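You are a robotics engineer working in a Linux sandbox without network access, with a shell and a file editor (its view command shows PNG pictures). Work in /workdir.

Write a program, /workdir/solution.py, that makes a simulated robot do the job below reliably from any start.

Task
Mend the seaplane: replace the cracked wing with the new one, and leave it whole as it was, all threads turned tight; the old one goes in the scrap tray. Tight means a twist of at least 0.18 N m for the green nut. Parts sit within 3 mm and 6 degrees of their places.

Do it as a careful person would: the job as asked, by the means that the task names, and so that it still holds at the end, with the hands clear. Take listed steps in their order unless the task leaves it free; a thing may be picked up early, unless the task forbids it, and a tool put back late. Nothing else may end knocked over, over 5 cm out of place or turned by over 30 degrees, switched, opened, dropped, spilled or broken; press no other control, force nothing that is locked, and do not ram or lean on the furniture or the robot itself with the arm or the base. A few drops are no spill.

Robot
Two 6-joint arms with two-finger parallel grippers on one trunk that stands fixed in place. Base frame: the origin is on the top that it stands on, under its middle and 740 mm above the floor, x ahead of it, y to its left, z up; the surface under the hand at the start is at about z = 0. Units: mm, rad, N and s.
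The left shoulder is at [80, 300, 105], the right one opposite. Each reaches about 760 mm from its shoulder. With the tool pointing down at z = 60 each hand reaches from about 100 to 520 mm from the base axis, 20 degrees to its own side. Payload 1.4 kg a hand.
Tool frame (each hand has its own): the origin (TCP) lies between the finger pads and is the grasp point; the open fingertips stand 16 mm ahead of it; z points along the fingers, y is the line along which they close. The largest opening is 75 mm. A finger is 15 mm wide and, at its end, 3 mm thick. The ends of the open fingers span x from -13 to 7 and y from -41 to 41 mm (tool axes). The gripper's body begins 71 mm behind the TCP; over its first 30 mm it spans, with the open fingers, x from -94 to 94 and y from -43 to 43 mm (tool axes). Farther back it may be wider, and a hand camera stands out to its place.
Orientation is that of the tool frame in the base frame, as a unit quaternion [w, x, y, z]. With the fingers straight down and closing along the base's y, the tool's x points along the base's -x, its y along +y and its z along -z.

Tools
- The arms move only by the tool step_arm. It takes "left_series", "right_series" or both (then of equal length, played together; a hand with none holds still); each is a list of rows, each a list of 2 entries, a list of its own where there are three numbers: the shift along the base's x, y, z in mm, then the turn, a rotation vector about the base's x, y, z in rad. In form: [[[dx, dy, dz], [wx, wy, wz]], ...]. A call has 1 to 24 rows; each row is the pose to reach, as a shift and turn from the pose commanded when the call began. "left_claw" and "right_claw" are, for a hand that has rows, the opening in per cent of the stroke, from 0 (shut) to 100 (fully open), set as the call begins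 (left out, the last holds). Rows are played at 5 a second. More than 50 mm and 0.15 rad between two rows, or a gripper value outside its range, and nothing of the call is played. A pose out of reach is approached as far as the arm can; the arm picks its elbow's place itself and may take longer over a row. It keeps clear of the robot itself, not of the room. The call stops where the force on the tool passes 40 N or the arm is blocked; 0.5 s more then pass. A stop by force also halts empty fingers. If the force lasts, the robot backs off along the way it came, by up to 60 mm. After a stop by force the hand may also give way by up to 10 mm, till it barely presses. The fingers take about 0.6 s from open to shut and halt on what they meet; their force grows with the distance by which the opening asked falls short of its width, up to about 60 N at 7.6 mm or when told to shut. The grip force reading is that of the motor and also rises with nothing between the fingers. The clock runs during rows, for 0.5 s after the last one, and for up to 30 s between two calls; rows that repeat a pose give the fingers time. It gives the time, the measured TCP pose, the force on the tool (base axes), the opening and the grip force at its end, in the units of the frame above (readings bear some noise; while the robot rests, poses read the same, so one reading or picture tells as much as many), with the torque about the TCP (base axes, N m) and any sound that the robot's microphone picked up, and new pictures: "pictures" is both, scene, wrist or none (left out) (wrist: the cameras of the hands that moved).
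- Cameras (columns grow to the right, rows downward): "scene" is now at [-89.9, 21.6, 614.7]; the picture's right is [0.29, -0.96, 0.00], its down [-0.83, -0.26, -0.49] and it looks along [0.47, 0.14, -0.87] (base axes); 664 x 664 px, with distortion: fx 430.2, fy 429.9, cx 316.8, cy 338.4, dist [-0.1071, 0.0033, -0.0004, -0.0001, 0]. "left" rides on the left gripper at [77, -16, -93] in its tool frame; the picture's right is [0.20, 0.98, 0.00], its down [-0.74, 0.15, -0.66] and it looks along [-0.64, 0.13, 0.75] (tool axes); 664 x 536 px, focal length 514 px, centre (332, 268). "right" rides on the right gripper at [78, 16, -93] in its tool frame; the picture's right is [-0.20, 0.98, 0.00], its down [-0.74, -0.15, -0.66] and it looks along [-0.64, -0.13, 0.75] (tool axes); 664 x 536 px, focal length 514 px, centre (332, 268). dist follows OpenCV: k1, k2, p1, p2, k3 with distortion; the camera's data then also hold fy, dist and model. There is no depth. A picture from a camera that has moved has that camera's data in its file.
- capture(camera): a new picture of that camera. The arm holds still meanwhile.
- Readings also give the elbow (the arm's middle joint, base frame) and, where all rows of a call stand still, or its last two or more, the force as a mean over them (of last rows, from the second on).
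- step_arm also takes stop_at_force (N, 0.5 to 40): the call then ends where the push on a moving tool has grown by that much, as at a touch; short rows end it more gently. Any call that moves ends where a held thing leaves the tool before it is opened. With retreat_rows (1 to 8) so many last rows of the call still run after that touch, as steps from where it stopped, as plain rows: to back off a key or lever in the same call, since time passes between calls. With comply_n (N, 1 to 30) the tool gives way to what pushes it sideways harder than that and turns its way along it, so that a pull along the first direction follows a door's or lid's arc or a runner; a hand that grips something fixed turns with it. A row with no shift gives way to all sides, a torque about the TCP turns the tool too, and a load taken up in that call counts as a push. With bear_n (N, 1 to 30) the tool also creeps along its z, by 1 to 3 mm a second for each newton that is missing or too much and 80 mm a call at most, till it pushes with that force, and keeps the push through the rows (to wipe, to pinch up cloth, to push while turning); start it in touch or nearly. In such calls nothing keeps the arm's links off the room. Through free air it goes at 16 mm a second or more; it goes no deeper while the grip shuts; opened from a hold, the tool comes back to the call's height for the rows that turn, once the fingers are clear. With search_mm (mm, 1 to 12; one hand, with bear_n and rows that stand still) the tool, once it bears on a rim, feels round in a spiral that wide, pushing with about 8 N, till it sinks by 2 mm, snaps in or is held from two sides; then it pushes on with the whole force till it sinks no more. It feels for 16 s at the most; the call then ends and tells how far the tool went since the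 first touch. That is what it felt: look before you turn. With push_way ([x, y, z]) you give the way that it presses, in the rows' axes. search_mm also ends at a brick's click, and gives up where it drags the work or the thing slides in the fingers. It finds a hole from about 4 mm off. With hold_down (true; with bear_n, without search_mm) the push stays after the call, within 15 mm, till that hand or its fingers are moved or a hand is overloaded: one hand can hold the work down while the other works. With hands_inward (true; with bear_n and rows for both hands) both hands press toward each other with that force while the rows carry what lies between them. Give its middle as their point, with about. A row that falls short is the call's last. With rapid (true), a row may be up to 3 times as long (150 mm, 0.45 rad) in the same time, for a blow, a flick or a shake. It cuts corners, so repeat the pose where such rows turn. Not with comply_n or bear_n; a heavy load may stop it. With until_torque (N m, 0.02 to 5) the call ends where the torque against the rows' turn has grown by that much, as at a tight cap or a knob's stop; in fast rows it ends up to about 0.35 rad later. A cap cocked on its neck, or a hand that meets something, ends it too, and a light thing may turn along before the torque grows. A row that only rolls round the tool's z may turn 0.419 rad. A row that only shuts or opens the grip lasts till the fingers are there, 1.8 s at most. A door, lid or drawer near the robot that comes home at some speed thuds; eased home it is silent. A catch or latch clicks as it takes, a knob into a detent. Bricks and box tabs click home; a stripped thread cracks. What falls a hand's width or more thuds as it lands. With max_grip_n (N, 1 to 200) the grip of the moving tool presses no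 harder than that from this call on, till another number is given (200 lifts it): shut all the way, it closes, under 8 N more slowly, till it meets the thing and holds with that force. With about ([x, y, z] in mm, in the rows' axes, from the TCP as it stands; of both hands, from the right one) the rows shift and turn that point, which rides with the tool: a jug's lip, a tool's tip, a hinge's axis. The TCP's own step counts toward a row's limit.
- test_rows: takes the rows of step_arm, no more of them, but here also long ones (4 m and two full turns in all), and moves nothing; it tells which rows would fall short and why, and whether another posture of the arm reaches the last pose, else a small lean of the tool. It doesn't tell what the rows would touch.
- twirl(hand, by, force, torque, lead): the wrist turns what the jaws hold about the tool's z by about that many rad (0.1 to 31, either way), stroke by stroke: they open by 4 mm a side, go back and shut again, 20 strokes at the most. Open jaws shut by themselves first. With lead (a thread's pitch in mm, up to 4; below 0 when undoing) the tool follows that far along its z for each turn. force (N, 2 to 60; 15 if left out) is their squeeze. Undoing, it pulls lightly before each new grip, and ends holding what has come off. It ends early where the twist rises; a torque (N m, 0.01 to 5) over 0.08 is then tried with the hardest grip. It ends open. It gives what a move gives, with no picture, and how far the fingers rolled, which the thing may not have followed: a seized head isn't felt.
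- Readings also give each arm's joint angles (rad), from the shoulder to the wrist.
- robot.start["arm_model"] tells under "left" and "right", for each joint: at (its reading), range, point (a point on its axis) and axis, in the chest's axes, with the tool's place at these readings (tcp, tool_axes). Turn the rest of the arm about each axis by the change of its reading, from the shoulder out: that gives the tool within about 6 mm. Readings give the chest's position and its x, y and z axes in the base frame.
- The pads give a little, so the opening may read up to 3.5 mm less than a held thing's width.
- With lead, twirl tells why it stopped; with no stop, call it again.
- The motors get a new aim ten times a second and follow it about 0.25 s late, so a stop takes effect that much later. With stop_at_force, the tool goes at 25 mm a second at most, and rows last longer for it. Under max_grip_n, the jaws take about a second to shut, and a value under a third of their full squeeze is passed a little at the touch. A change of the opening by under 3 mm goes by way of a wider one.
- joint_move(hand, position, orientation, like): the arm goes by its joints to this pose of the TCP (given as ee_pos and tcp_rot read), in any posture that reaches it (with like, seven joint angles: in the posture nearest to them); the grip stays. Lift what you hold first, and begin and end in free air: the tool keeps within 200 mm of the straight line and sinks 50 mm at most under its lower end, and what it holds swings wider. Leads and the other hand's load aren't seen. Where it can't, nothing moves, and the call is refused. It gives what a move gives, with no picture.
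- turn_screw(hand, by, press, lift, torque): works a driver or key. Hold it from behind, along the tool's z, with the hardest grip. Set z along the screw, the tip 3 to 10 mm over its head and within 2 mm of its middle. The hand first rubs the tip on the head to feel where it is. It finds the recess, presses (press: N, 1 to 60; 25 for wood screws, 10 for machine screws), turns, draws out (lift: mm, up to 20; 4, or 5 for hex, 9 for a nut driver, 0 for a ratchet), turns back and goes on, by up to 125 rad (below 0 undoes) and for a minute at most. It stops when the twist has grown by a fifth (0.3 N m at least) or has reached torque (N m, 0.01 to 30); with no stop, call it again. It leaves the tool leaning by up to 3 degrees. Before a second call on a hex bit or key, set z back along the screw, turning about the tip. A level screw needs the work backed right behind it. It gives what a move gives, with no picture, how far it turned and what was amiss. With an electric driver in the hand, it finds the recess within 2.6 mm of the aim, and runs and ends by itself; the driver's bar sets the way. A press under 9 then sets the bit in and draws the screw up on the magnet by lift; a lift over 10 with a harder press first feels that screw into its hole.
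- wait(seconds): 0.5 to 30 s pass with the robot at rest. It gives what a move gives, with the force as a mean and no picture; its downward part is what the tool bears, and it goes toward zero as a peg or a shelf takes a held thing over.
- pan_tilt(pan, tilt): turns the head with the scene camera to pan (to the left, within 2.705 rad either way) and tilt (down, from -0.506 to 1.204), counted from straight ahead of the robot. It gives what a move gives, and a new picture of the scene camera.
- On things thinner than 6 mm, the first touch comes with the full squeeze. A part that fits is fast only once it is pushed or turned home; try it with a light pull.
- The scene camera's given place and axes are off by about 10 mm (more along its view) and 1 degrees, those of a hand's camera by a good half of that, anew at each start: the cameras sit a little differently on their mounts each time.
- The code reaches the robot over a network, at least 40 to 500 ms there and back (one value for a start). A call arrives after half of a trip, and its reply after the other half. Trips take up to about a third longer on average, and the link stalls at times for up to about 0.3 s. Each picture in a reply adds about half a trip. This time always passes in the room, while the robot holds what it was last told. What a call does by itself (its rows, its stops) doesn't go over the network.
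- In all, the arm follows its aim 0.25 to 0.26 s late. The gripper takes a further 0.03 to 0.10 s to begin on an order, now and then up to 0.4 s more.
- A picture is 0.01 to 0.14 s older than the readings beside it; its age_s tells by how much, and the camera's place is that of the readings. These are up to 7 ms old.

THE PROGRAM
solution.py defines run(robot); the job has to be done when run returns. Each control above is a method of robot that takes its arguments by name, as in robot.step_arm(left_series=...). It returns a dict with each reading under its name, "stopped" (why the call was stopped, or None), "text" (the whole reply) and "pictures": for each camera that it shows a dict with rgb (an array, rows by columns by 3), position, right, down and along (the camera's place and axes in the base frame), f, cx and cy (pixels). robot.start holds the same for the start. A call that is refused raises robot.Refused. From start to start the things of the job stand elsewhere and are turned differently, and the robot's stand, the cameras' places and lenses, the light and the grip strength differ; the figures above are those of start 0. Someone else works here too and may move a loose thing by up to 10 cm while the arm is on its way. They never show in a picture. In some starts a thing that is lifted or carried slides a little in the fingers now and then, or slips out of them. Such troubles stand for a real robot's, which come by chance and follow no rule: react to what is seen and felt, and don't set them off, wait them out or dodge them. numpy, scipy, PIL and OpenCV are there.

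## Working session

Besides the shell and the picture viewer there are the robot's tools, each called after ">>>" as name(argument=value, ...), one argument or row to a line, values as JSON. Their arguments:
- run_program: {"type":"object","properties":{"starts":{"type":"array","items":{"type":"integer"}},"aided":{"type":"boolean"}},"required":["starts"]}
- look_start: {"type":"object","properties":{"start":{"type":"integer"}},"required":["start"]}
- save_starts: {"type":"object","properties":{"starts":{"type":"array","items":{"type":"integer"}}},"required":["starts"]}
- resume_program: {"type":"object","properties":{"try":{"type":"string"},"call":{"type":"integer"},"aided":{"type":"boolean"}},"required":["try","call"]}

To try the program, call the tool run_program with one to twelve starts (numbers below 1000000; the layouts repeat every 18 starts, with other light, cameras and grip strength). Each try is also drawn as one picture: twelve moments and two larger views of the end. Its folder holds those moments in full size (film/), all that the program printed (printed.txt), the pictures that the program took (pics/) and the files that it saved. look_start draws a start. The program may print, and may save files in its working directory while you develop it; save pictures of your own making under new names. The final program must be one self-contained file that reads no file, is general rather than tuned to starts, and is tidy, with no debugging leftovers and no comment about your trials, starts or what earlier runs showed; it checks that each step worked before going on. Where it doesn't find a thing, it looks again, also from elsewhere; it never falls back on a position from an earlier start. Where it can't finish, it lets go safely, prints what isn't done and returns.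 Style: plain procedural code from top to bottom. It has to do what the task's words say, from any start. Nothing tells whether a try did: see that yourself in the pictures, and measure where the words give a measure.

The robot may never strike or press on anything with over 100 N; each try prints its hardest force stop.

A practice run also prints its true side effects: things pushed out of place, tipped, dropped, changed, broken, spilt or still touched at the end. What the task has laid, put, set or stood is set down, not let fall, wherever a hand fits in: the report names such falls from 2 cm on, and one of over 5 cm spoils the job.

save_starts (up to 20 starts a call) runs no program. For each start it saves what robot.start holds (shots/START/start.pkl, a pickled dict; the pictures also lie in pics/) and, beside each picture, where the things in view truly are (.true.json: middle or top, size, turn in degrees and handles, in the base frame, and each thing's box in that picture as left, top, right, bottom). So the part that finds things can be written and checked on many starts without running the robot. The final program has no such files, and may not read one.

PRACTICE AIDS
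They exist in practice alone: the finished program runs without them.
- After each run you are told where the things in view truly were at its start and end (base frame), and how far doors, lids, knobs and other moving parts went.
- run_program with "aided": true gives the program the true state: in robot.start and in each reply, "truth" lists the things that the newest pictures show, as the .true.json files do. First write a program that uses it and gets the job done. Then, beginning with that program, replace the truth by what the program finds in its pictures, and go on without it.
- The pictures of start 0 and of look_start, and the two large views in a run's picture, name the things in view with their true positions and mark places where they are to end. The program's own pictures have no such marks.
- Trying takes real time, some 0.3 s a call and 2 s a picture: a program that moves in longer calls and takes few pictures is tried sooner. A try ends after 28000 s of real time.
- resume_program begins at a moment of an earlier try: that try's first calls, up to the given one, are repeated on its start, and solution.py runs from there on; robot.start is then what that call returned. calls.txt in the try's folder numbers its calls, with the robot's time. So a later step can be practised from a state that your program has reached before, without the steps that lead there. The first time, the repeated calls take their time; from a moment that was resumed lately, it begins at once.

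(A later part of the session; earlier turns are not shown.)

```bash
cd /workdir && cat src/30_vision.py
```

```text
# ---------------------------------------------------------------- pictures

def make_view(picture):
    """A picture with its lens and, for each paint, how much each pixel looks like it."""
    rgb = np.asarray(picture['rgb'], np.float32) / 255
    hue, sat, val = cv2.split(cv2.cvtColor(cv2.GaussianBlur(rgb, (0, 0), 0.6), cv2.COLOR_RGB2HSV))
    hue = (hue + 60) % 360 - 60
    lit = ramp(val, 0.07, 0.14)
    greenish = ramp(hue - 11 * ramp(val, 0.4, 0.75), 51, 56)
    paint = {RED: ramp(hue, -25, -14) * ramp(hue, 22, 17) * ramp(sat + 0.12 * ramp(hue, 10, 4), 0.45, 0.58) * lit,
             YELLOW: ramp(hue + 8 * ramp(sat, 0.6, 0.72), 36, 41) * (1 - greenish) * ramp(sat, 0.38, 0.48)
             * ramp(val, 0.2, 0.3),
             GREEN: greenish * ramp(hue, 160, 140) * ramp(val + 0.09 * ramp(sat, 0.4, 0.55) * ramp(hue, 70, 85), 0.07, 0.14)
             * ramp(sat + 0.19 * ramp(hue, 80, 100) * ramp(val, 0.6, 0.45), 0.28, 0.36),
             BLUE: ramp(hue, 208, 215) * ramp(hue, 262, 245) * ramp(sat, 0.29, 0.38) * lit,
             WOOD: ramp(hue, 16, 21) * ramp(hue, 44, 40) * ramp(sat, 0.28, 0.35) * ramp(sat, 0.8, 0.7)
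             * ramp(val, 0.18, 0.26),
             WHITE: ramp(sat, 0.45, 0.3) * ramp(val, 0.2, 0.35),
             DARK: ramp(val, 0.42, 0.30) * ramp(sat * val, 0.16, 0.10)}
    u, _, vt = np.linalg.svd(np.array([picture['right'], picture['down'], picture['along']], float).T)
    return dict(rgb=rgb, paint=paint, pose=frame(u @ vt, picture['position']), fingers=[],
                focal=np.array([picture['f'], picture.get('fy', picture['f'])]),
                centre=np.array([picture['cx'], picture['cy']]) - 0.5,
                lens=np.array(picture.get('dist', np.zeros(5)), float))


def project(view, points):
    """Pixels of points that are given in the camera's frame."""
    xy = points[..., :2] / np.maximum(points[..., 2:], 5)
    k1, k2, p1, p2, k3 = view['lens']
    if k1:
        x, y = xy[..., 0], xy[..., 1]
        r = np.minimum(x * x + y * y, 2.5)
        g = 1 + r * (k1 + r * (k2 + r * k3))
        xy = np.stack([x * g + 2 * p1 * x * y + p2 * (r + 2 * x * x),
                       y * g + p1 * (r + 2 * y * y) + 2 * p2 * x * y], -1)
    return xy * view['focal'] + view['centre']


def paint_table(view):
    """Add to a picture of the whole table the paints OTHER (all but bare table) and GREY (the tray's)."""
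    rgb = cv2.GaussianBlur(view['rgb'], (0, 0), 1.2)
    total = rgb.sum(2) + 0.05
    tint = np.dstack([(rgb[..., 2] - rgb[..., 0]) / total, (3 * rgb[..., 1] - rgb.sum(2)) / total, total])
    x, y = np.meshgrid(np.arange(120, 460, 10), np.arange(-400, 400, 10))
    pixels = project(view, apply(inv(view['pose']), np.c_[x.ravel(), y.ravel(), 0 * x.ravel()])).astype(int)
    pixels = pixels[((pixels >= 0) & (pixels < rgb.shape[1::-1])).all(1)]
    samples = tint[pixels[:, 1], pixels[:, 0]]
    blue, green, light = np.median(samples[samples[:, 0] > np.percentile(samples[:, 0], 30)], axis=0)
    view['paint'][OTHER] = 1 - (ramp(tint[..., 0] - blue, -0.055, -0.04) * ramp(tint[..., 0] - blue, 0.10, 0.07)
                                * ramp(np.abs(tint[..., 1] - green), 0.06, 0.04) * ramp(total / light, 0.35, 0.5))
    view['paint'][GREY] = (np.maximum(view['paint'][OTHER], ramp(total / light, 0.7, 0.6))
                           * ramp(total / light, 0.9, 0.7) * ramp(np.ptp(rgb, axis=2), 0.16, 0.10))


def cast(things, rays):
    """Depth and paint of the first solid on each ray; things are (model, pose in the camera's frame)."""
    depth, paint = np.full(len(rays), np.inf), np.full(len(rays), -1)
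    for shape, T in things:
        ways, eye = rays @ T[:3, :3], inv(T)[:3, 3]
        for piece in shape['solids']:
            slope = ways @ piece['planes'][:, :3].T
            slope[np.abs(slope) < 1e-9] = 1e-9
            t = -(piece['planes'][:, :3] @ eye + piece['planes'][:, 3]) / slope
            enter, leave = np.where(slope < 0, t, 0).max(1), np.where(slope > 0, t, np.inf).min(1)
            hit = (enter < leave) & (enter < depth)
            depth[hit], paint[hit] = enter[hit], piece['paint']
    return depth, paint


def outline(view, shape, T, things):
    """The edge points of a shape at T that should show: in its frame, as pixels, their normals, paints."""
    sight = unit(shape['points'] - inv(T)[:3, 3])
    a, b = (shape['first'] * sight).sum(1), (shape['second'] * sight).sum(1)
    k = np.nonzero(np.where(shape['flat'], a < -0.2, a * b < 0))[0]
    out = unit(np.cross(sight[k], shape['tangent'][k]))
    out *= np.sign((out * shape['outward'][k]).sum(1))[:, None]
    points = shape['points'][k] + out * shape['bevel'][k, None]
    seen, out = apply(T, points), out @ T[:3, :3].T
    pixels = project(view, seen)
    ok = ((seen[:, 2] > 20) & (pixels > 4).all(1) & (pixels < np.array(view['rgb'].shape[1::-1]) - 5).all(1)
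          & (np.abs(seen[:, :2]).max(1) < 1.1 * seen[:, 2]))
    k, points, seen, out, pixels = k[ok], points[ok], seen[ok], out[ok], pixels[ok]
    run = unit(project(view, seen + 0.5 * shape['tangent'][k] @ T[:3, :3].T) - pixels)
    normals = np.c_[run[:, 1], -run[:, 0]]
    normals *= np.sign((normals * (project(view, seen + 0.5 * out) - pixels)).sum(1))[:, None]
    aside = out * (2.2 * seen[:, 2:] / view['focal'][0])
    depth, paint = cast(things, unit(np.vstack([seen - aside, seen + aside])))
    depth, paint = depth.reshape(2, -1) - np.linalg.norm(seen, axis=1), paint.reshape(2, -1)
    own, slack = shape['paint'][k], 3 + 4 * np.linalg.norm(aside, axis=1)
    ok = np.where(shape['flat'][k], (np.abs(depth) < slack).all(0),
                  (paint[0] == own) & (paint[1] != own) & (depth[0] > -12 - slack) & (depth[1] > -slack))
    ok &= (own != WHITE) | np.isin(paint[1], (RED, YELLOW, BLUE))
    return points[ok], pixels[ok], normals[ok], own[ok]


def profiles(image, pixels, normals, steps):
    q = (pixels[:, None] + normals[:, None] * steps[..., None]).astype(np.float32)
    return cv2.remap(image, q[..., 0], q[..., 1], cv2.INTER_LINEAR, borderMode=cv2.BORDER_REPLICATE)


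def find_edges(view, pixels, normals, paints, reach):
    """Where along each normal the paint ends, to a fraction of a pixel, and whether it clearly does."""
    steps = np.arange(-reach - 3.0, reach + 4)[None]
    inside = np.zeros((len(pixels), steps.size))
    for paint in np.unique(paints):
        k = paints == paint
        if paint in view['paint']:
            inside[k] = profiles(view['paint'][paint], pixels[k], normals[k], steps)
        else:
            bright = profiles(view['rgb'], pixels[k], normals[k], steps).max(2)
            bright = ramp(bright / np.maximum(np.percentile(bright, 80, axis=1)[:, None], 0.05), 0.6, 0.9)
            inside[k] = bright if paint == FACE else 1 - bright
    n = 2 * reach + 1
    score = sum(inside[:, i:n + i] - inside[:, i + 4:n + i + 4] for i in range(3)) / 3
    best = (score - 0.25 * np.abs(steps[:, 3:-3]) / reach).argmax(1)
    offset = best - float(reach)
    for _ in range(2):
        colour = profiles(view['rgb'], pixels, normals, offset[:, None] + np.arange(-3, 3.1, 0.5))
        beyond = colour[:, -3:].mean(1)
        step = colour[:, :3].mean(1) - beyond
        share = ((colour[:, 2:-2] - beyond[:, None]) * step[:, None]).sum(2)
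        offset += 0.5 * np.clip(share / np.maximum((step * step).sum(1), 1e-4)[:, None], 0, 1).sum(1) - 2.25
    ok = ((score[np.arange(len(best)), best] > 0.5) & (np.abs(offset - best + reach) < 2.2)
          & (np.linalg.norm(step, axis=1) > np.clip(0.18 * np.linalg.norm(beyond, axis=1), 0.04, 0.08)))
    return pixels + normals * offset[:, None], ok


def fit(view, group, guess, spread, others=(), reach=12, play=None):
    """Fit a group of (model, place in the group) to the picture's edges.

    `spread` is how far (mm and rad, in the group's axes) it may lie from the guess, `play` the same
    for each member about its place. `others` are (model, pose) that may hide it. Gives the pose, the
    members' places, the number of edge points that agree, and their share of those that should show.
    """
    camera = inv(view['pose'])
    poses = priors = np.array([camera @ guess] + [X for _, X in group])
    fixed = [(shape, camera @ X) for shape, X in others] + view['fingers']
    stiff = np.diag(np.maximum(np.vstack([spread, play or np.zeros((len(group), 6))]).ravel(), 1e-5) ** -2)
    reaches = [int(reach)]
    while reaches[-1] > 3:
        reaches.append(max(3, int(reaches[-1] * 0.65)))
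    for width in [reaches[0]] + reaches + [3]:
        members = [(shape, poses[0] @ X) for (shape, _), X in zip(group, poses[1:])]
        found = [outline(view, shape, T, members + fixed) for shape, T in members]
        own, pixels, normals, paints = (np.concatenate(column) for column in zip(*found))
        member, expected = np.repeat(np.arange(1, len(poses)), [len(f[0]) for f in found]), len(own)
        if expected < 8:
            return SimpleNamespace(pose=guess, places=priors[1:], count=0, share=0.0)
        pixels, ok = find_edges(view, pixels, normals, paints, width)
        own, member, pixels, normals = own[ok], member[ok], pixels[ok], normals[ok]
        scale = max(0.7, width / 4)
        for _ in range(4):
            points = np.einsum('nij,nj->ni', poses[member, :3, :3], own) + poses[member, :3, 3]
            seen = apply(poses[0], points)
            here = project(view, seen)
            miss = ((here - pixels) * normals).sum(1)
            slope = np.stack([((project(view, seen + 0.01 * axis) - here) * normals).sum(1) * 100
                              for axis in poses[0, :3, :3].T], 1)
            own_slope = np.einsum('nij,ni->nj', poses[member, :3, :3], slope)
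            J = np.zeros((len(own), len(poses), 6))
            J[:, 0] = np.c_[slope, np.cross(points, slope)]
            J[np.arange(len(own)), member] = np.c_[own_slope, np.cross(own, own_slope)]
            J = J.reshape(len(own), len(stiff))
            weight = 1 / (1 + (miss / scale) ** 2) / (2.2 * scale) ** 2
            strayed = np.ravel([untwist(X) for X in inv(priors) @ poses])
            steps = -np.linalg.solve(J.T @ (J * weight[:, None]) + stiff, J.T @ (weight * miss) + stiff @ strayed)
            poses = poses @ np.array([twist(step) for step in steps.reshape(-1, 6)])
    count = int((np.abs(miss) < 1.3).sum())
    return SimpleNamespace(pose=view['pose'] @ poses[0], places=poses[1:], count=count, share=count / expected)


CELL = 2.5
AREA = (-20.0, 760.0, -620.0, 620.0)


def from_above(view, image, z, outside=0.0):
    """An image laid onto the level z, in cells of the table's area (rows along y, columns along x)."""
    x, y = np.meshgrid(np.arange(AREA[0], AREA[1], CELL), np.arange(AREA[2], AREA[3], CELL))
    seen = apply(inv(view['pose']), np.stack([x, y, np.full(x.shape, z)], -1))
    pixels = project(view, seen).astype(np.float32)
    pixels[(seen[..., 2] < 20) | (np.abs(seen[..., :2]).max(-1) > 1.2 * seen[..., 2])] = -10
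    return cv2.remap(image.astype(np.float32), pixels[..., 0], pixels[..., 1], cv2.INTER_LINEAR,
                     borderValue=outside)


def stencil(outline, yaw, eye):
    """An outline as a filter: +1 in all on its inside, less on a band round it.

    Points that have a height are first cast onto the level from the eye.
    """
    polygon = outline[:, :2] @ rz(yaw)[:2, :2].T
    if outline.shape[1] == 3:
        polygon = eye[:2] + (polygon - eye[:2]) * np.clip(eye[2] / np.maximum(eye[2] - outline[:, 2:], 1), 0.5, 2)
        polygon = polygon[ConvexHull(polygon).vertices]
    size = int(np.abs(polygon).max() / CELL) + 6
    inside = np.zeros((2 * size + 1, 2 * size + 1), np.uint8)
    cv2.fillPoly(inside, [np.round((polygon / CELL + size) * 16).astype(np.int32)], 1, shift=4)
    band = cv2.dilate(inside, np.ones((9, 9), np.uint8)) - cv2.dilate(inside, np.ones((5, 5), np.uint8))
    return (inside / inside.sum() - 0.7 * band / band.sum()).astype(np.float32)


def search(view, tops, z, yaws, near=None, within=150.0, count=4):
    """The level poses at the height z where the painted tops show best, as (score, pose)."""
    layers = [from_above(view, view['paint'][paint], z + height) for paint, height, _ in tops]
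    eye = None if near is None else view['pose'][:3, 3] - [near[0], near[1], z]
    scores = np.array([sum(cv2.filter2D(layer, -1, stencil(top[2], yaw, eye), borderType=cv2.BORDER_CONSTANT)
                           for layer, top in zip(layers, tops)) for yaw in yaws]) / len(tops)
    best, which = scores.max(0), scores.argmax(0)
    x, y = np.meshgrid(np.arange(AREA[0], AREA[1], CELL), np.arange(AREA[2], AREA[3], CELL))
    if near is not None:
        best[np.hypot(x - near[0], y - near[1]) > within] = -1
    found = []
    for _ in range(count):
        k = np.unravel_index(best.argmax(), best.shape)
        if best[k] > 0.2:
            found.append((float(best[k]), at(x[k], y[k], z, yaws[which[k]])))
        best[np.hypot(x - x[k], y - y[k]) < 25] = -1
    return found
```

```bash
cd /workdir && cat src/40_arm.py
```

```text
# ---------------------------------------------------------------- the arms' geometry

LOWEST = np.radians([-140, -88, -88, -176, -88, -118])
HIGHEST = np.radians([140, 118, 85, -2, 88, 118])
DOWN = np.diag([-1.0, 1.0, -1.0])
WRIST_TO_TCP = np.array([44, 0, 166.3])
UPPER_ARM, FOREARM = 264.03, np.array([245.0, 0, 60])
PLAY = 0.11 * DEG  # the first joint's backlash
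FRICTION = np.radians([0.26, 0.22, 0.28, 0.3, 0.2, 0.18])  # by how much each joint trails its command
STIFFNESS = np.array([80, 80, 80, 10, 10, 10])  # of the joints, N m per rad
OPEN = 75.0
PARKED = np.radians([35, -10, 10, -25, 0, 0])


def foot(hand):
    return np.array([60, 300 * SIDE[hand], 0.0])


def tool_pose(hand, a):
    """The tool's pose at these joint angles."""
    pitch = np.cumsum(a[1:4])
    wrist = [20, 0, 105] + ry(pitch[0]) @ [0, 0, UPPER_ARM] + ry(pitch[1]) @ FOREARM + ry(pitch[2]) @ [0, 0, -74]
    R = rz(a[0]) @ ry(pitch[2]) @ rx(a[4]) @ rz(a[5]) @ DOWN
    return frame(R, foot(hand) + rz(a[0]) @ wrist + R @ WRIST_TO_TCP)


def joints(hand, T):
    """The joint angles for a pose of the tool; beyond its reach the arm is stretched."""
    wrist = T[:3, 3] - T[:3, :3] @ WRIST_TO_TCP - foot(hand)
    swing = np.arctan2(wrist[1], wrist[0])
    M = rz(-swing) @ T[:3, :3] @ DOWN
    pitch = np.arctan2(M[0, 2], M[2, 2])
    x, z = np.hypot(*wrist[:2]) - 20 + 74 * np.sin(pitch), wrist[2] - 105 + 74 * np.cos(pitch)
    upper, fore, far = UPPER_ARM, np.linalg.norm(FOREARM), np.hypot(x, z)
    shoulder = np.arctan2(x, z) - np.arccos(np.clip((upper ** 2 + far ** 2 - fore ** 2) / (2 * upper * far), -1, 1))
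    elbow = (np.arccos(np.clip((far ** 2 - upper ** 2 - fore ** 2) / (2 * upper * fore), -1, 1))
             - np.arctan2(FOREARM[0], FOREARM[2]))
    return np.array([swing, shoulder, elbow, pitch - shoulder - elbow,
                     np.arcsin(np.clip(-M[1, 2], -1, 1)), np.arctan2(M[1, 0], M[1, 1])])


def bend(a, offsets):
    """What the true joint angles have more than the motors read: offsets and the wrist's sag."""
    return offsets - 0.6 * DEG * np.array([0, 0, 0, np.sin(a[1:4].sum()), np.sin(a[4]), 0])


def motor_angles(hand, T):
    arm = job.arm[hand]
    a = joints(hand, inv(arm.stand) @ T)
    return a - bend(a, arm.offsets)


def true_pose(hand, a):
    arm = job.arm[hand]
    return arm.stand @ tool_pose(hand, a + bend(a, arm.offsets))


def leeway(hand, a):
    """How far these angles stay from the joints' stops, a stretched elbow and the other arm's place (rad)."""
    return min((a - LOWEST).min(), (HIGHEST - a).min(), a[2] + 60 * DEG, SIDE[hand] * a[0] + 88 * DEG)


def spare(hand, T):
    return leeway(hand, motor_angles(hand, T))


def where(hand):
    return true_pose(hand, job.arm[hand].angles)


def aimed(hand):
    return true_pose(hand, job.arm[hand].aim)


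def give(hand, a, force, moment=(0, 0, 0)):
    """By how much the soft joints yield to a load on the tool."""
    T = tool_pose(hand, a)
    nudged = [tool_pose(hand, a + 0.001 * axis) for axis in np.eye(6)]
    return np.array([(X - T)[:3, 3] @ force + 1000 * turn_of(X[:3, :3] @ T[:3, :3].T) @ moment
                     for X in nudged]) / STIFFNESS


def pressing(hand, T, force):
    """The motor angles to aim at so that the arm, held at T, pushes straight down with this force."""
    a = motor_angles(hand, T)
    return a - give(hand, a, (0, 0, force))


def hand_points(width):
    """Points on the fingers and the gripper's body (tool frame), and the room that each needs."""
    points = []
    for z, back, thick in ((16, -5, 3), (6, -15, 5), (-8, -28, 8), (-22, -40, 14), (-38, -55, 20), (-55, -70, 25)):
        for side in (-1, 1):
            points += [[x, side * (width / 2 + 4), z] for x in np.linspace(back, 6, 2 + int(-back / 14))]
            points += [[6, side * (width / 2 + thick), z], [6, side * width / 2, z]]
    points += [[x, y, z] for x in np.linspace(-94, 94, 13) for y in np.linspace(-45, 45, 7) for z in (-71, -110)]
    points += [[x, y, -160] for x in (-100, -44, 20, 94) for y in (-55, 0, 55)]
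    points = np.array(points)
    return points, 10 * ramp(points[:, 2], 0, -50)


def shape_points(shape):
    return np.array([[x, y, z] for x0, x1, y0, y1, z0, z1 in shape['boxes']
                     for x in np.linspace(x0, x1, 2 + int((x1 - x0) / 12)) for y in (y0, 0, y1) for z in (z0, z1)])


def distance(points, but=()):
    """Each point's distance from the nearest known thing."""
    nearest = np.full(len(points), 1000.0)
    for name, pose in job.pose.items():
        if name not in but:
            local, boxes = apply(inv(pose), points)[:, None], SHAPES[name]['boxes']
            beyond = np.maximum(boxes[:, 0::2] - local, local - boxes[:, 1::2])
            nearest = np.minimum(nearest, (np.linalg.norm(np.maximum(beyond, 0), axis=2)
                                           + np.minimum(beyond.max(2), 0)).min(1))
    return nearest


def clearance(T, points, need=0.0, but=()):
    """The least room that points of the tool frame have to spare at the pose T."""
    points = apply(T, points)
    return (np.minimum(distance(points, but), points[:, 2]) - need).min()


# ---------------------------------------------------------------- moving

def take_in(reply):
    """Note a reply's readings."""
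    job.now = reply
    for hand in HANDS:
        arm, side = job.arm[hand], SIDE[hand]
        q, (w, x, y, z) = reply[hand + '_joint angles'], reply[hand + '_tcp_rot']
        by_joints = tool_pose(hand, np.array([-side * q[0], q[1], q[3] - np.pi / 2, q[4] - np.pi / 2,
                                              side * (q[5] - np.pi / 2), side * q[6]]))
        read = blend(frame(Rotation.from_quat([x, y, z, w]).as_matrix()), by_joints, 0.5)
        read[:3, 3] = reply[hand + '_ee_pos']
        angles = joints(hand, read)
        angles[0] = np.clip(arm.angles[0], angles[0] - PLAY, angles[0] + PLAY)
        arm.angles, arm.width = angles, reply[hand + '_grip_width']
    return reply


def find_aim(hand):
    """Reckon from the load that the arm feels where it would come to rest if it were free."""
    arm = job.arm[hand]
    arm.aim = arm.angles - give(hand, arm.angles, job.now[hand + '_force'], job.now[hand + '_moment'])
    arm.ahead = np.zeros(6)


def order(tool, **how):
    try:
        return take_in(getattr(job.robot, tool)(**how))
    except job.robot.Refused as refusal:
        for hand in HANDS:
            find_aim(hand)
        raise Stuck(f'the robot refused a call: {refusal}')


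def next_rows(hand, path, longest):
    """Take the rows for one call off the front of a path of motor angles.

    Each joint is sent a little ahead of its aim, against its friction.
    """
    arm, rows = job.arm[hand], []
    start = last = tool_pose(hand, arm.aim + arm.ahead)
    while path and len(rows) < 24 and gap(start, last)[1] < 2.6:
        step = path[0] - arm.aim
        ahead = arm.ahead + ramp(np.abs(step), 0, 0.08 * DEG) * (FRICTION * np.sign(step) - arm.ahead)
        T = tool_pose(hand, path[0] + ahead)
        far, angle = gap(last, T)
        if far > 45 or angle > longest:
            path.insert(0, arm.aim + step / 2)
            continue
        rows.append([(T[:3, 3] - start[:3, 3]).tolist(), turn_of(T[:3, :3] @ start[:3, :3].T).tolist()])
        arm.aim, arm.ahead, last = path.pop(0), ahead, T
    return rows


def play_rows(hand, path, width=None, touching=False, look=False, **how):
    """Move through a list of motor angles, one a row; tells whether it stopped or fell short.

    In free air the next move sets out from where the arm came to rest. While it is `touching`,
    the aim stays as it is, so that the arm presses no harder from call to call.
    """
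    arm, path, stopped, slipped = job.arm[hand], list(path), False, False
    if width is not None:
        how[hand + '_claw'] = float(np.clip(100 * width / OPEN, 0, 100))
    while path and not stopped and not slipped:
        how[hand + '_series'] = next_rows(hand, path, 0.44 if how.get('rapid') else 0.147)
        reply = order('step_arm', pictures='wrist' if look and not path else 'none', **how)
        far, angle = gap(where(hand), aimed(hand))
        stopped = bool(reply['stopped']) or far > (45 if touching else 30) or angle > 20 * DEG
        slipped = arm.load and arm.width < arm.span - 6
    if stopped or (not touching and far > 5 and np.linalg.norm(job.now[hand + '_force']) > 6):
        find_aim(hand)
    elif not touching:
        behind = np.clip(arm.aim - arm.angles, -0.3 * DEG, 0.3 * DEG)
        arm.aim, arm.ahead = arm.angles, np.clip(arm.ahead + 0.6 * behind, -DEG, DEG)
    if slipped:
        job.pose[arm.load] = where(hand) @ arm.grip
        raise Lost(arm.load)
    return stopped


def glide(hand, goal, step=20.0, look=False, **how):
    """Take the tool straight to a pose."""
    here = aimed(hand)
    far, angle = gap(here, goal)
    count = int(max(far / step, angle / 0.1)) + 1
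    path = [motor_angles(hand, blend(here, goal, (k + 1) / count)) for k in range(count)]
    return play_rows(hand, path + path[-1:] * look, look=look, **how)


def settle(hand, goal, within=0.7, tries=6):
    """Correct until the tool has come to a pose, against the joints' friction."""
    for _ in range(tries):
        far, angle = gap(where(hand), goal)
        if far < within and angle < within * 0.7 * DEG:
            return True
        if glide(hand, goal, 8.0):
            break
    return False


def set_jaws(hand, width, **how):
    return play_rows(hand, [job.arm[hand].aim] * 3, width, **how)


def swing_path(hand, corners):
    """Motor angles in short steps through the given ones."""
    path = []
    for a, b in zip(corners, corners[1:]):
        poses = [tool_pose(hand, a + (b - a) * t) for t in np.linspace(0, 1, 9)]
        far, angle = 8 * np.max([gap(A, B) for A, B in zip(poses, poses[1:])], axis=0)
        count = int(max(far / 25, angle / 0.1)) + 1
        path += [a + (b - a) * (k + 1) / count for k in range(count)]
    return path


def raised(hand, T, rise):
    """A pose above T. Where the wrist could not follow otherwise, it leans outward about the held part's foot."""
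    arm, T = job.arm[hand], up(T, rise)
    pivot = apply(T, apply(arm.grip, [0, 0, -height_of(arm.load)]) if arm.load else [0, 0, 16])
    axis = at(*pivot, motor_angles(hand, T)[0])
    for _ in range(30):
        over = motor_angles(hand, T)[3] - HIGHEST[3] + 3 * DEG
        if over < 0.3 * DEG:
            break
        T = axis @ frame(ry(-min(over, 2 * DEG))) @ inv(axis) @ T
    return T


def back_off(hand, rise):
    glide(hand, raised(hand, where(hand), rise), 12.0)


def routes(hand, goal):
    """Ways to a pose as lists of motor angles, the short ones first: up and away from the robot, across, in again."""
    def corners(T):
        swing, found = motor_angles(hand, T)[0], [(0, [])]
        for rise, (out, forward) in product((0, 35, 75, 125, 185), ((0, 0), (70, 0), (0, 70))):
            a = motor_angles(hand, raised(hand, at(forward + out * np.cos(swing), out * np.sin(swing)) @ T, rise))
            if rise + out + forward and leeway(hand, a) > -2 * DEG:
                found.append((rise + out + forward, [a]))
        return found

    for (_, first), (_, last) in sorted(product(corners(aimed(hand)), corners(goal)), key=lambda w: w[0][0] + w[1][0]):
        yield swing_path(hand, [job.arm[hand].aim] + first + last + [motor_angles(hand, goal)])


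def free_way(hand, goal, width):
    """The shortest way to a pose on which the hand, and what it holds, keeps clear of the things on the table."""
    arm, here = job.arm[hand], where(hand)
    points, need = hand_points(max(arm.width, width or 0))
    if arm.load:
        carried = apply(arm.grip, shape_points(SHAPES[arm.load]))
        points, need = np.vstack([points, carried]), np.r_[need, np.zeros(len(carried))]
    room = [clearance(T, points, need, [arm.load]) for T in (here, goal)]
    best, most = None, -15.0
    for path in routes(hand, goal):
        worst = 0.0
        for a in path[:-1]:
            T = true_pose(hand, a)
            wanted = min(25, room[0] - 1 + 0.2 * gap(T, here)[0], room[1] - 1 + 0.2 * gap(T, goal)[0])
            worst = min(worst, clearance(T, points, need, [arm.load]) - wanted)
            if worst <= most:
                break
        if worst > most:
            best, most = path, worst
        if most == 0:
            break
    if best is None:
        raise Stuck(f'the {hand} hand has no free way')
    return best


def travel(hand, goal, width=None, look=False):
    """Take the tool to a pose in free air, with the other arm folded away."""
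    for other in HANDS:
        if other != hand:
            park(other)
    job.arm[hand].parked = False
    for _ in range(3):
        path = free_way(hand, goal, width)
        if not play_rows(hand, path + path[-1:] * look, width, look=look):
            return
        back_off(hand, 50)
    raise Stuck(f'the {hand} arm is blocked')


def park(hand):
    """Fold the arm away to its own side."""
    if not job.arm[hand].parked:
        for arm in job.arm.values():
            arm.parked = True
        travel(hand, true_pose(hand, PARKED * [SIDE[hand], 1, 1, 1, 1, 1]))
        job.arm[hand].parked = True


def park_both():
    for hand in HANDS:
        park(hand)
```

```bash
cd /workdir && cat src/50_see.py
```

```text
# ---------------------------------------------------------------- looking

HEAD_POSES = [(0.0, 1.05), (0.6, 1.05), (-0.6, 1.05), (0.0, 1.2)]
# Looks at the plane that show an arm's errors: distance, roll, sway to the side, lean (mm and degrees).
LOOKS = [(130, 0, 0, 20), (110, -50, 12, 16), (100, -100, 0, 8), (80, -20, -15, 8),
         (130, 45, 15, 32), (90, 100, 0, 8), (110, 70, -15, 16)]


def usual_mount(hand):
    s = SIDE[hand]
    u, _, vt = np.linalg.svd(np.array([[0.2027 * s, 0.9792, 0], [-0.7388, 0.1527 * s, -0.6565],
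                                       [-0.6428, 0.1332 * s, 0.7544]]).T)
    return frame(u @ vt, (77.6, -16 * s, -93.7))


def jaws(hand):
    return [(FINGERS[side], at(y=side * job.arm[hand].width / 2)) for side in (-1, 1)]


def mounted(hand, view):
    """A hand's picture, placed where its camera truly is."""
    mount = job.arm[hand].mount
    return dict(view, pose=where(hand) @ mount, fingers=[(shape, inv(mount) @ X) for shape, X in jaws(hand)])


def hand_view(hand):
    """The hand camera's picture of the last call, or else a new one."""
    if hand not in (job.now.get('pictures') or {}):
        play_rows(hand, [job.arm[hand].aim], look=True)
    return mounted(hand, make_view(job.now['pictures'].pop(hand)))


def scene_view(pan=HEAD_POSES[0][0], tilt=HEAD_POSES[0][1]):
    view = make_view(order('pan_tilt', pan=pan, tilt=tilt)['pictures']['scene'])
    view['pose'] = view['pose'] @ job.scene_mount
    paint_table(view)
    return view


def seat(name):
    """A part's proper place in the plane's frame, turned as it is noted; a nut also at its noted height."""
    noted = inv(job.pose['body']) @ job.pose[name]
    if name in NUTS:
        return at(*PLACES[name][:2, 3], noted[2, 3], yaw_of(noted))
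    return nearest_turn(name, PLACES[name], noted)


def play_of(name):
    """How far a part may be off its seat (mm and rad)."""
    return [0] * 6 if name == 'body' else [0, 0, 0.3, 0, 0, 0.05] if name in NUTS else [0.7, 0.6, 0, 0, 0, 0.018]


def put_plane(pose):
    shift = level(pose, 0) @ inv(job.pose['body'])
    for name in job.on_plane:
        job.pose[name] = shift @ job.pose[name]


def others(but):
    """The known parts that may hide others, with their poses."""
    for hand, arm in job.arm.items():
        if arm.load:
            job.pose[arm.load] = where(hand) @ arm.grip
    return [(SHAPES[name], pose) for name, pose in job.pose.items() if name in PLACES and name not in but]


def reach_for(view, point, doubt):
    """How many pixels an edge near a point may be off if the point is `doubt` mm off."""
    return min(90, 4 + 2 * doubt * view['focal'][0] / np.linalg.norm(view['pose'][:3, 3] - point))


def group_tops(group):
    return [(paint, X[2, 3] + z, apply(X, np.c_[polygon, np.zeros(len(polygon))])[:, :2])
            for shape, X in group for paint, z, polygon in shape['tops']]


def sight_plane(view, doubt, tilt=0.003, but=(), rigid=False):
    """Fit the plane, known to about `doubt` mm, in a picture; None if it doesn't show well."""
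    names, guess = [name for name in job.on_plane if name not in but], job.pose['body']
    group = [(SHAPES[name], seat(name)) for name in names]
    play = None if rigid else [play_of(name) for name in names]
    spread, hiding = [doubt, doubt, 200 * tilt, tilt, tilt, doubt / 80], others(names)
    best = fit(view, group, guess, spread, hiding, reach_for(view, up(guess, 100)[:3, 3], doubt), play)
    if best.share < 0.6:
        for _, pose in search(view, group_tops(group), 0, yaw_of(guess) + np.arange(-88, 89, 4) * DEG,
                              guess[:2, 3], count=3):
            found = fit(view, group, pose, np.maximum(spread, [10, 10, 0, 0, 0, 0.1]), hiding, 15 + 300 * tilt, play)
            best = max(best, found, key=lambda f: f.count * f.share * (1.3 - 0.1 * gap(f.pose, guess)[1]))
    best.places = dict(zip(names, best.places))
    return best if best.share > 0.45 and best.count > 30 else None


def follow_plane(view, doubt=4, tilt=0.003, but=()):
    """Note where the plane is now; gives its fit, or None."""
    found = sight_plane(view, doubt, tilt, but)
    if found:
        jump = level(found.pose, 0) @ inv(job.pose['body'])
        if gap(found.pose, job.pose['body'])[0] > 20:
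            job.home = jump @ job.home
        put_plane(found.pose)
        job.pose.update({name: job.pose['body'] @ X for name, X in found.places.items() if name not in NUTS})
    return found


def view_pose(hand, point, far, roll, sway=0.0, least_lean=12, room=25):
    """A pose from which the hand's camera sees a point, or None."""
    swing = np.arctan2(*(point - foot(hand))[1::-1])
    points, need = hand_points(OPEN)
    for lean in range(least_lean, 50, 4):
        R = rz(swing) @ ry(-lean * DEG) @ rx(sway * DEG) @ rz(roll * DEG) @ DOWN
        T = frame(R, point - R @ [-15, 0, far])
        while clearance(T, points, need) < room and T[2, 3] < 400:
            T = T @ at(z=-5)
        if spare(hand, T) > 6 * DEG and T[2, 3] < 400:
            return T
    return None


def arm_errors(hand, x):
    """From numbers of unit spread: the joints' offsets, how the arm stands, and where its camera sits."""
    stand = twist(np.r_[x[6:9] * [3, 3, 1.5], x[9] * 0.3 * DEG, (x[10] * 0.5 - 1) * DEG, 0])
    return (x[:6] * np.radians([1.5, 1.2, 1.2, 2.5, 2, 3]), frame(p=foot(hand)) @ stand @ frame(p=-foot(hand)),
            frame(turn(x[11:14] * 0.25 * DEG)) @ job.arm[hand].mount_by_fingers)


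def solve_arms(sightings, x, start):
    """Find the arms' errors and the plane's place that best explain how the hands saw the plane."""
    middle = at(z=100)

    def unpack(x):
        return ({'left': arm_errors('left', x[:14]), 'right': arm_errors('right', x[14:28])},
                start @ at(30 * x[28], 30 * x[29], 0, 0.1 * x[30]))

    def misses(x):
        errors, plane = unpack(x)
        rows = []
        for hand, a, seen in sightings:
            offsets, stand, mount = errors[hand]
            camera = stand @ tool_pose(hand, a + bend(a, offsets)) @ mount
            rows.append(untwist(inv(plane @ middle) @ camera @ seen @ middle) / ([0.35] * 3 + [0.12 * DEG] * 3))
        return np.r_[np.ravel(rows), x]

    for loss in ('soft_l1', 'cauchy'):
        x = least_squares(misses, x, loss=loss, f_scale=3.0, max_nfev=15, ftol=1e-3).x
    errors, plane = unpack(x)
    for hand, arm in job.arm.items():
        arm.offsets, arm.stand, arm.mount = errors[hand]
    put_plane(plane)
    return x


def calibrate():
    """Learn where the hands and cameras truly are from many looks at the plane; tells whether they sufficed."""
    sightings, x, start = [], np.zeros(31), job.pose['body']
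    for hand in HANDS:
        arm, mounts, seen = job.arm[hand], [], 0
        for far, roll, sway, lean in LOOKS:
            doubt = 25 if seen == 0 else 10 if seen < 3 else 4
            goal = view_pose(hand, up(job.pose['body'], 105)[:3, 3], far, roll * SIDE[hand], sway, lean, 20 + doubt)
            if not get_to(hand, goal):
                continue
            view = hand_view(hand)
            fingers = fit(dict(view, pose=usual_mount(hand), fingers=[]), jaws(hand), at(),
                          [4, 4, 4, 0.004, 0.004, 0.004], reach=30)
            if fingers.share > 0.4:
                mounts.append(untwist(fingers.pose))
                arm.mount = arm.mount_by_fingers = inv(twist(np.median(mounts, axis=0))) @ usual_mount(hand)
            view = mounted(hand, view)
            found = sight_plane(view, doubt, doubt / 250, rigid=True)
            if found and seen > 1 and gap(found.pose, job.pose['body'])[0] > 25:
                seen = 0
                break
            if found:
                seen += 1
                sightings.append((hand, arm.angles, inv(view['pose']) @ found.pose))
                x = solve_arms(sightings, x, start)
        park(hand)
        if seen < 4 or not mounts:
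            return False
    return True


def find_plane():
    """Find the whole plane with the head's camera."""
    group = [(SHAPES[name], PLACES[name]) for name in job.on_plane]
    tops = [(YELLOW, 127, rounded(240, 48, 20)), BODY['tops'][0]]
    for head in HEAD_POSES:
        view = scene_view(*head)
        for _, pose in search(view, tops, 0, np.arange(0, 360, 6) * DEG, count=2):
            found = fit(view, group, pose, [30, 30, 10, 0.015, 0.015, 0.2], reach=8)
            if found.share > 0.45:
                job.pose.update({name: level(found.pose, 0) @ PLACES[name] for name in job.on_plane})
                return view, found.pose
    raise Stuck('the seaplane was not found')


def note_bare_table(view):
    """Add to the map of bare table, and note how far each cell is from its border."""
    job.bare = job.bare | cv2.medianBlur((from_above(view, view['paint'][OTHER], 0, 1.0) < 0.6).astype(np.uint8), 5)
    job.room = cv2.distanceTransform(job.bare, cv2.DIST_L2, 3) * CELL


def find_furniture(view):
    """Note where the tray and the leaflet stand; tells whether the tray shows."""
    leaflet = search(view, LEAFLET['tops'], 0, np.arange(-15, 16, 3) * DEG, (470, 50), 200, 1)
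    if leaflet and leaflet[0][0] > 0.35:
        job.pose['leaflet'] = leaflet[0][1]
    if 'cracked wing' not in job.on_plane:
        view['paint'][GREY] = np.maximum(view['paint'][GREY], view['paint'][RED])
    tray = search(view, TRAY['tops'], 0, np.arange(-90, 90, 2) * DEG, (330, -150), 330, 1)
    if tray and tray[0][0] > 0.45:
        job.pose['tray'] = tray[0][1]
        return True
    return False


def find_tray():
    park_both()
    if not any(find_furniture(scene_view(*head)) for head in HEAD_POSES):
        raise Stuck('the scrap tray was not found')


def height_of(name):
    return SHAPES[name]['boxes'][0, 5]


def symmetry(name):
    return 60 * DEG if name in NUTS else np.pi


def nearest_turn(name, pose, like):
    """Of the poses of a part that look alike, the one turned most like `like`."""
    return min((pose @ at(yaw=yaw) for yaw in np.arange(0, 6.28, symmetry(name))), key=lambda T: gap(T, like)[1])


def resting_poses(name):
    """The ways in which a part may lie on a level, the upright one first."""
    if name in NUTS:
        return [at(z=8), frame(ry(90 * DEG), (0, 0, 13.5))]
    if name == 'cabin':
        return [at(z=18), frame(rx(90 * DEG), (0, 0, 21)), frame(ry(90 * DEG), (0, 0, 47))]
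    slopes = np.radians([0, 10, -10, 22, -22, 36, -36])
    return [frame(ry(a), (0, 0, 5 + 115 * abs(np.sin(a)))) for a in slopes] + [frame(rx(90 * DEG), (0, 0, 24))]


def unexplained(view, name):
    """A view with this part's paint alone, wiped out where other known things have it."""
    paint = SHAPES[name]['tops'][0][0]
    image = view['paint'][paint].copy()
    known = [apply(pose, piece['rows'][:, :3]) for shape, pose in others([name])
             for piece in shape['solids'] if piece['paint'] == paint]
    known += [apply(job.pose[thing], shape_points(SHAPES[thing]))
              for thing in ('leaflet', 'tray')[:1 + (name == 'new wing')] if thing in job.pose]
    for points in known:
        seen = apply(inv(view['pose']), points)
        if (seen[:, 2] > 20).sum() > 2:
            hull = cv2.convexHull(project(view, seen[seen[:, 2] > 20]).astype(np.int32))
            cv2.fillConvexPoly(image, hull, 0)
            cv2.polylines(image, [hull], True, 0, 5)
    return dict(view, paint={paint: image})


def may_lie(name, pose):
    """Whether a part at this pose is within reach, rests on something, and is not inside another thing."""
    points = apply(pose, SHAPES[name]['points'])
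    return (min(np.linalg.norm(pose[:3, 3] - foot(hand)) for hand in HANDS) < 660
            and distance(pose[None, :3, 3], [name])[0] > 1
            and -7 < points[:, 2].min() and (points[:, 2].min() < 22 or distance(points, [name]).min() < 10))


def candidates(view, name, point=None):
    """Poses where a part seems to lie, the likeliest first; round a given point also tipped ones."""
    view, shape, eye, found = unexplained(view, name), SHAPES[name], view['pose'][:3, 3], []
    stack = max([72] + [PLACES[part][2, 3] + height_of(part) for part in job.on_plane if part not in NUTS + ('body',)])
    yaws = np.arange(0, 180, 15 if name in NUTS else 6) * DEG
    for floor, lie in product((0, 14, stack, STUD_TOP), resting_poses(name)[:1 if point is None else None]):
        z, tops, near = floor + lie[2, 3], shape['tops'], None
        if point is not None:
            tops = [(tops[0][0], 0, shape['points'][::3] @ lie[:3, :3].T)]
            near = eye + (point - eye) * (z - eye[2]) / (point[2] - eye[2])
            if z > eye[2] - 60 or (floor > 14 and np.linalg.norm(near[:2] - job.pose['body'][:2, 3]) > 220):
                continue
        found += [(score, pose @ frame(lie[:3, :3])) for score, pose in search(view, tops, z, yaws, near, 160, 3)]
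    return [pose for score, pose in sorted(found, key=lambda f: -f[0]) if score > 0.3 and may_lie(name, pose)]


def fit_loose(view, name, guess, doubt, reach, firm=True):
    """Fit a part that lies about at the guess; if `firm`, its height and tilt are well known."""
    upward, (height, tilt) = np.abs(guess[2, :3]), (2.5, 0.02) if firm else (15, 0.25)
    spread = np.r_[doubt + (height - doubt) * upward, tilt + ((0.3 if name in NUTS else 0.12) - tilt) * upward]
    return fit(view, [(SHAPES[name], at())], guess, spread, others([name]), reach)


def sight_part(view, name, doubt=4):
    """Fit a loose part near its noted pose, or failing that anyhow around; note its pose if it shows well."""
    noted = job.pose[name]
    best = fit_loose(view, name, noted, doubt, reach_for(view, noted[:3, 3], doubt))
    if best.share < 0.65 or doubt > 20:
        worth = best.count * best.share * 1.1
        guesses = [noted] + candidates(view, name, noted[:3, 3])[:14]
        for guess, yaw, firm in product(guesses, (0, -20, 20) if name in NUTS else (0,), (True, False)):
            found = fit_loose(view, name, guess @ at(yaw=yaw * DEG), 10, 22, firm)
            if found.count * found.share * (1 + 0.1 * firm) > worth and may_lie(name, found.pose):
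                best, worth = found, found.count * found.share * (1 + 0.1 * firm)
    if best.share < 0.5 or best.count < 20:
        return False
    job.pose[name] = nearest_turn(name, best.pose, noted)
    return True


def sight_on_studs(view, name):
    """Note from a picture the plane's pose and a part's on the studs, if it shows there."""
    plane = follow_plane(view, 5, but=[name])
    if not plane:
        return False
    x, _, z = PLACES[name][:3, 3]
    noted = inv(job.pose['body']) @ job.pose[name] if name in job.on_plane else None
    if name in NUTS:
        heights, spread = (SEATED + 1, FREE - 6, FREE - 1), [0.4, 0.4, 1.5, 0.003, 0.003, 0.3]
        guesses = [level(noted, noted[2, 3]) @ at(yaw=yaw * DEG) for yaw in (0, -20, 20) if noted is not None]
        guesses += [at(x, 0, height, yaw * DEG) for height in heights for yaw in (0, -20, 20)]
    else:
        spread = [1, 1, 1.5, 0.02, 0.02, 0.02]
        guesses = [PLACES[name] if noted is None else noted]
    best = None
    for guess in guesses:
        guess = plane.pose @ at(x, 0, guess[2, 3], yaw_of(guess))
        found = fit(view, [(SHAPES[name], at())], guess, spread, others([name]), 10)
        best = found if best is None or found.share > best.share else best
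        if best.share > 0.7:
            break
    local = inv(plane.pose) @ best.pose
    if best.share < 0.5 or best.count < 15 or tilt_of(local) > 3 * DEG:
        return False
    if name not in NUTS and np.linalg.norm(local[:3, 3] - [x, 0, z]) > 2.8:
        return False
    if name in NUTS:
        z = local[2, 3]
        if noted is not None and abs(z - noted[2, 3]) < 1.0:
            z = 0.4 * z + 0.6 * noted[2, 3]
    job.pose[name] = job.pose['body'] @ (at(x, 0, z, yaw_of(local)) if name in NUTS else level(local, z))
    if name not in job.on_plane:
        job.on_plane.append(name)
    return True


def get_to(hand, goal):
    """Bring an open hand to a pose to look from, if there is one and it can get there."""
    try:
        if goal is not None:
            travel(hand, goal, OPEN, look=True)
    except Stuck:
        return False
    return goal is not None


def look_round(point, far, sight):
    """Look at a point from a few sides with the nearer hand's camera, until `sight` succeeds on a picture."""
    hand = min(HANDS, key=lambda hand: np.linalg.norm(point - foot(hand)))
    return any(get_to(hand, view_pose(hand, point, far, roll, room=35)) and sight(hand_view(hand))
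               for roll in (0, 70, -70))


def find_on_studs(name):
    point = (job.pose['body'] @ PLACES[name])[:3, 3]
    return look_round(point, 175 - point[2], lambda view: sight_on_studs(view, name))


def refind_plane(doubtful):
    """Find the plane again with the head's camera; the doubtful part may be on it or not."""
    park_both()
    for head in HEAD_POSES:
        view = scene_view(*head)
        if follow_plane(view, 10) or follow_plane(view, 10, but=[doubtful]):
            return find_furniture(view)
    raise Stuck('the seaplane was not found again')


def locate(name, hints=()):
    """Search for a loose part with the head's camera, and take a close look at what seems to be it."""
    tried = []
    for head in HEAD_POSES:
        park_both()
        for pose in [hint for hint in hints if may_lie(name, hint)] + candidates(scene_view(*head), name)[:6]:
            if len(tried) < 6 and all(gap(pose, other)[0] > 50 for other in tried):
                tried.append(pose)
                job.pose[name] = pose
                far = 190 if 'wing' in name else 110
                if look_round(pose[:3, 3], max(far - pose[2, 3] / 2, 70), lambda view: sight_part(view, name, 25)):
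                    return
                del job.pose[name]
    raise Stuck(f'the {name} was not found')


def survey():
    """Fold the arms away, find the things, and tune the cameras to the arms."""
    for hand in HANDS:
        glide(hand, frame(ry(-30 * DEG) @ DOWN, up(where(hand), 95)[:3, 3] - [30, 0, 0]))
        job.arm[hand].parked = False
        park(hand)
    view, seen = find_plane()
    for _ in range(4):
        find_furniture(view)
        calibrated, before, plane = calibrate(), seen, job.pose['body']
        view, seen = find_plane()
        if calibrated and gap(before, seen)[0] < 5:
            break
    else:
        raise Stuck('the hands could not get a good look at the seaplane')
    put_plane(plane)
    job.home = job.pose['body']
    job.scene_mount = inv(view['pose']) @ job.home @ inv(seen) @ view['pose']
    find_tray()
    note_bare_table(scene_view())
    locate('new wing')
    job.pose['rest'] = level(job.pose['new wing'], 0)
```

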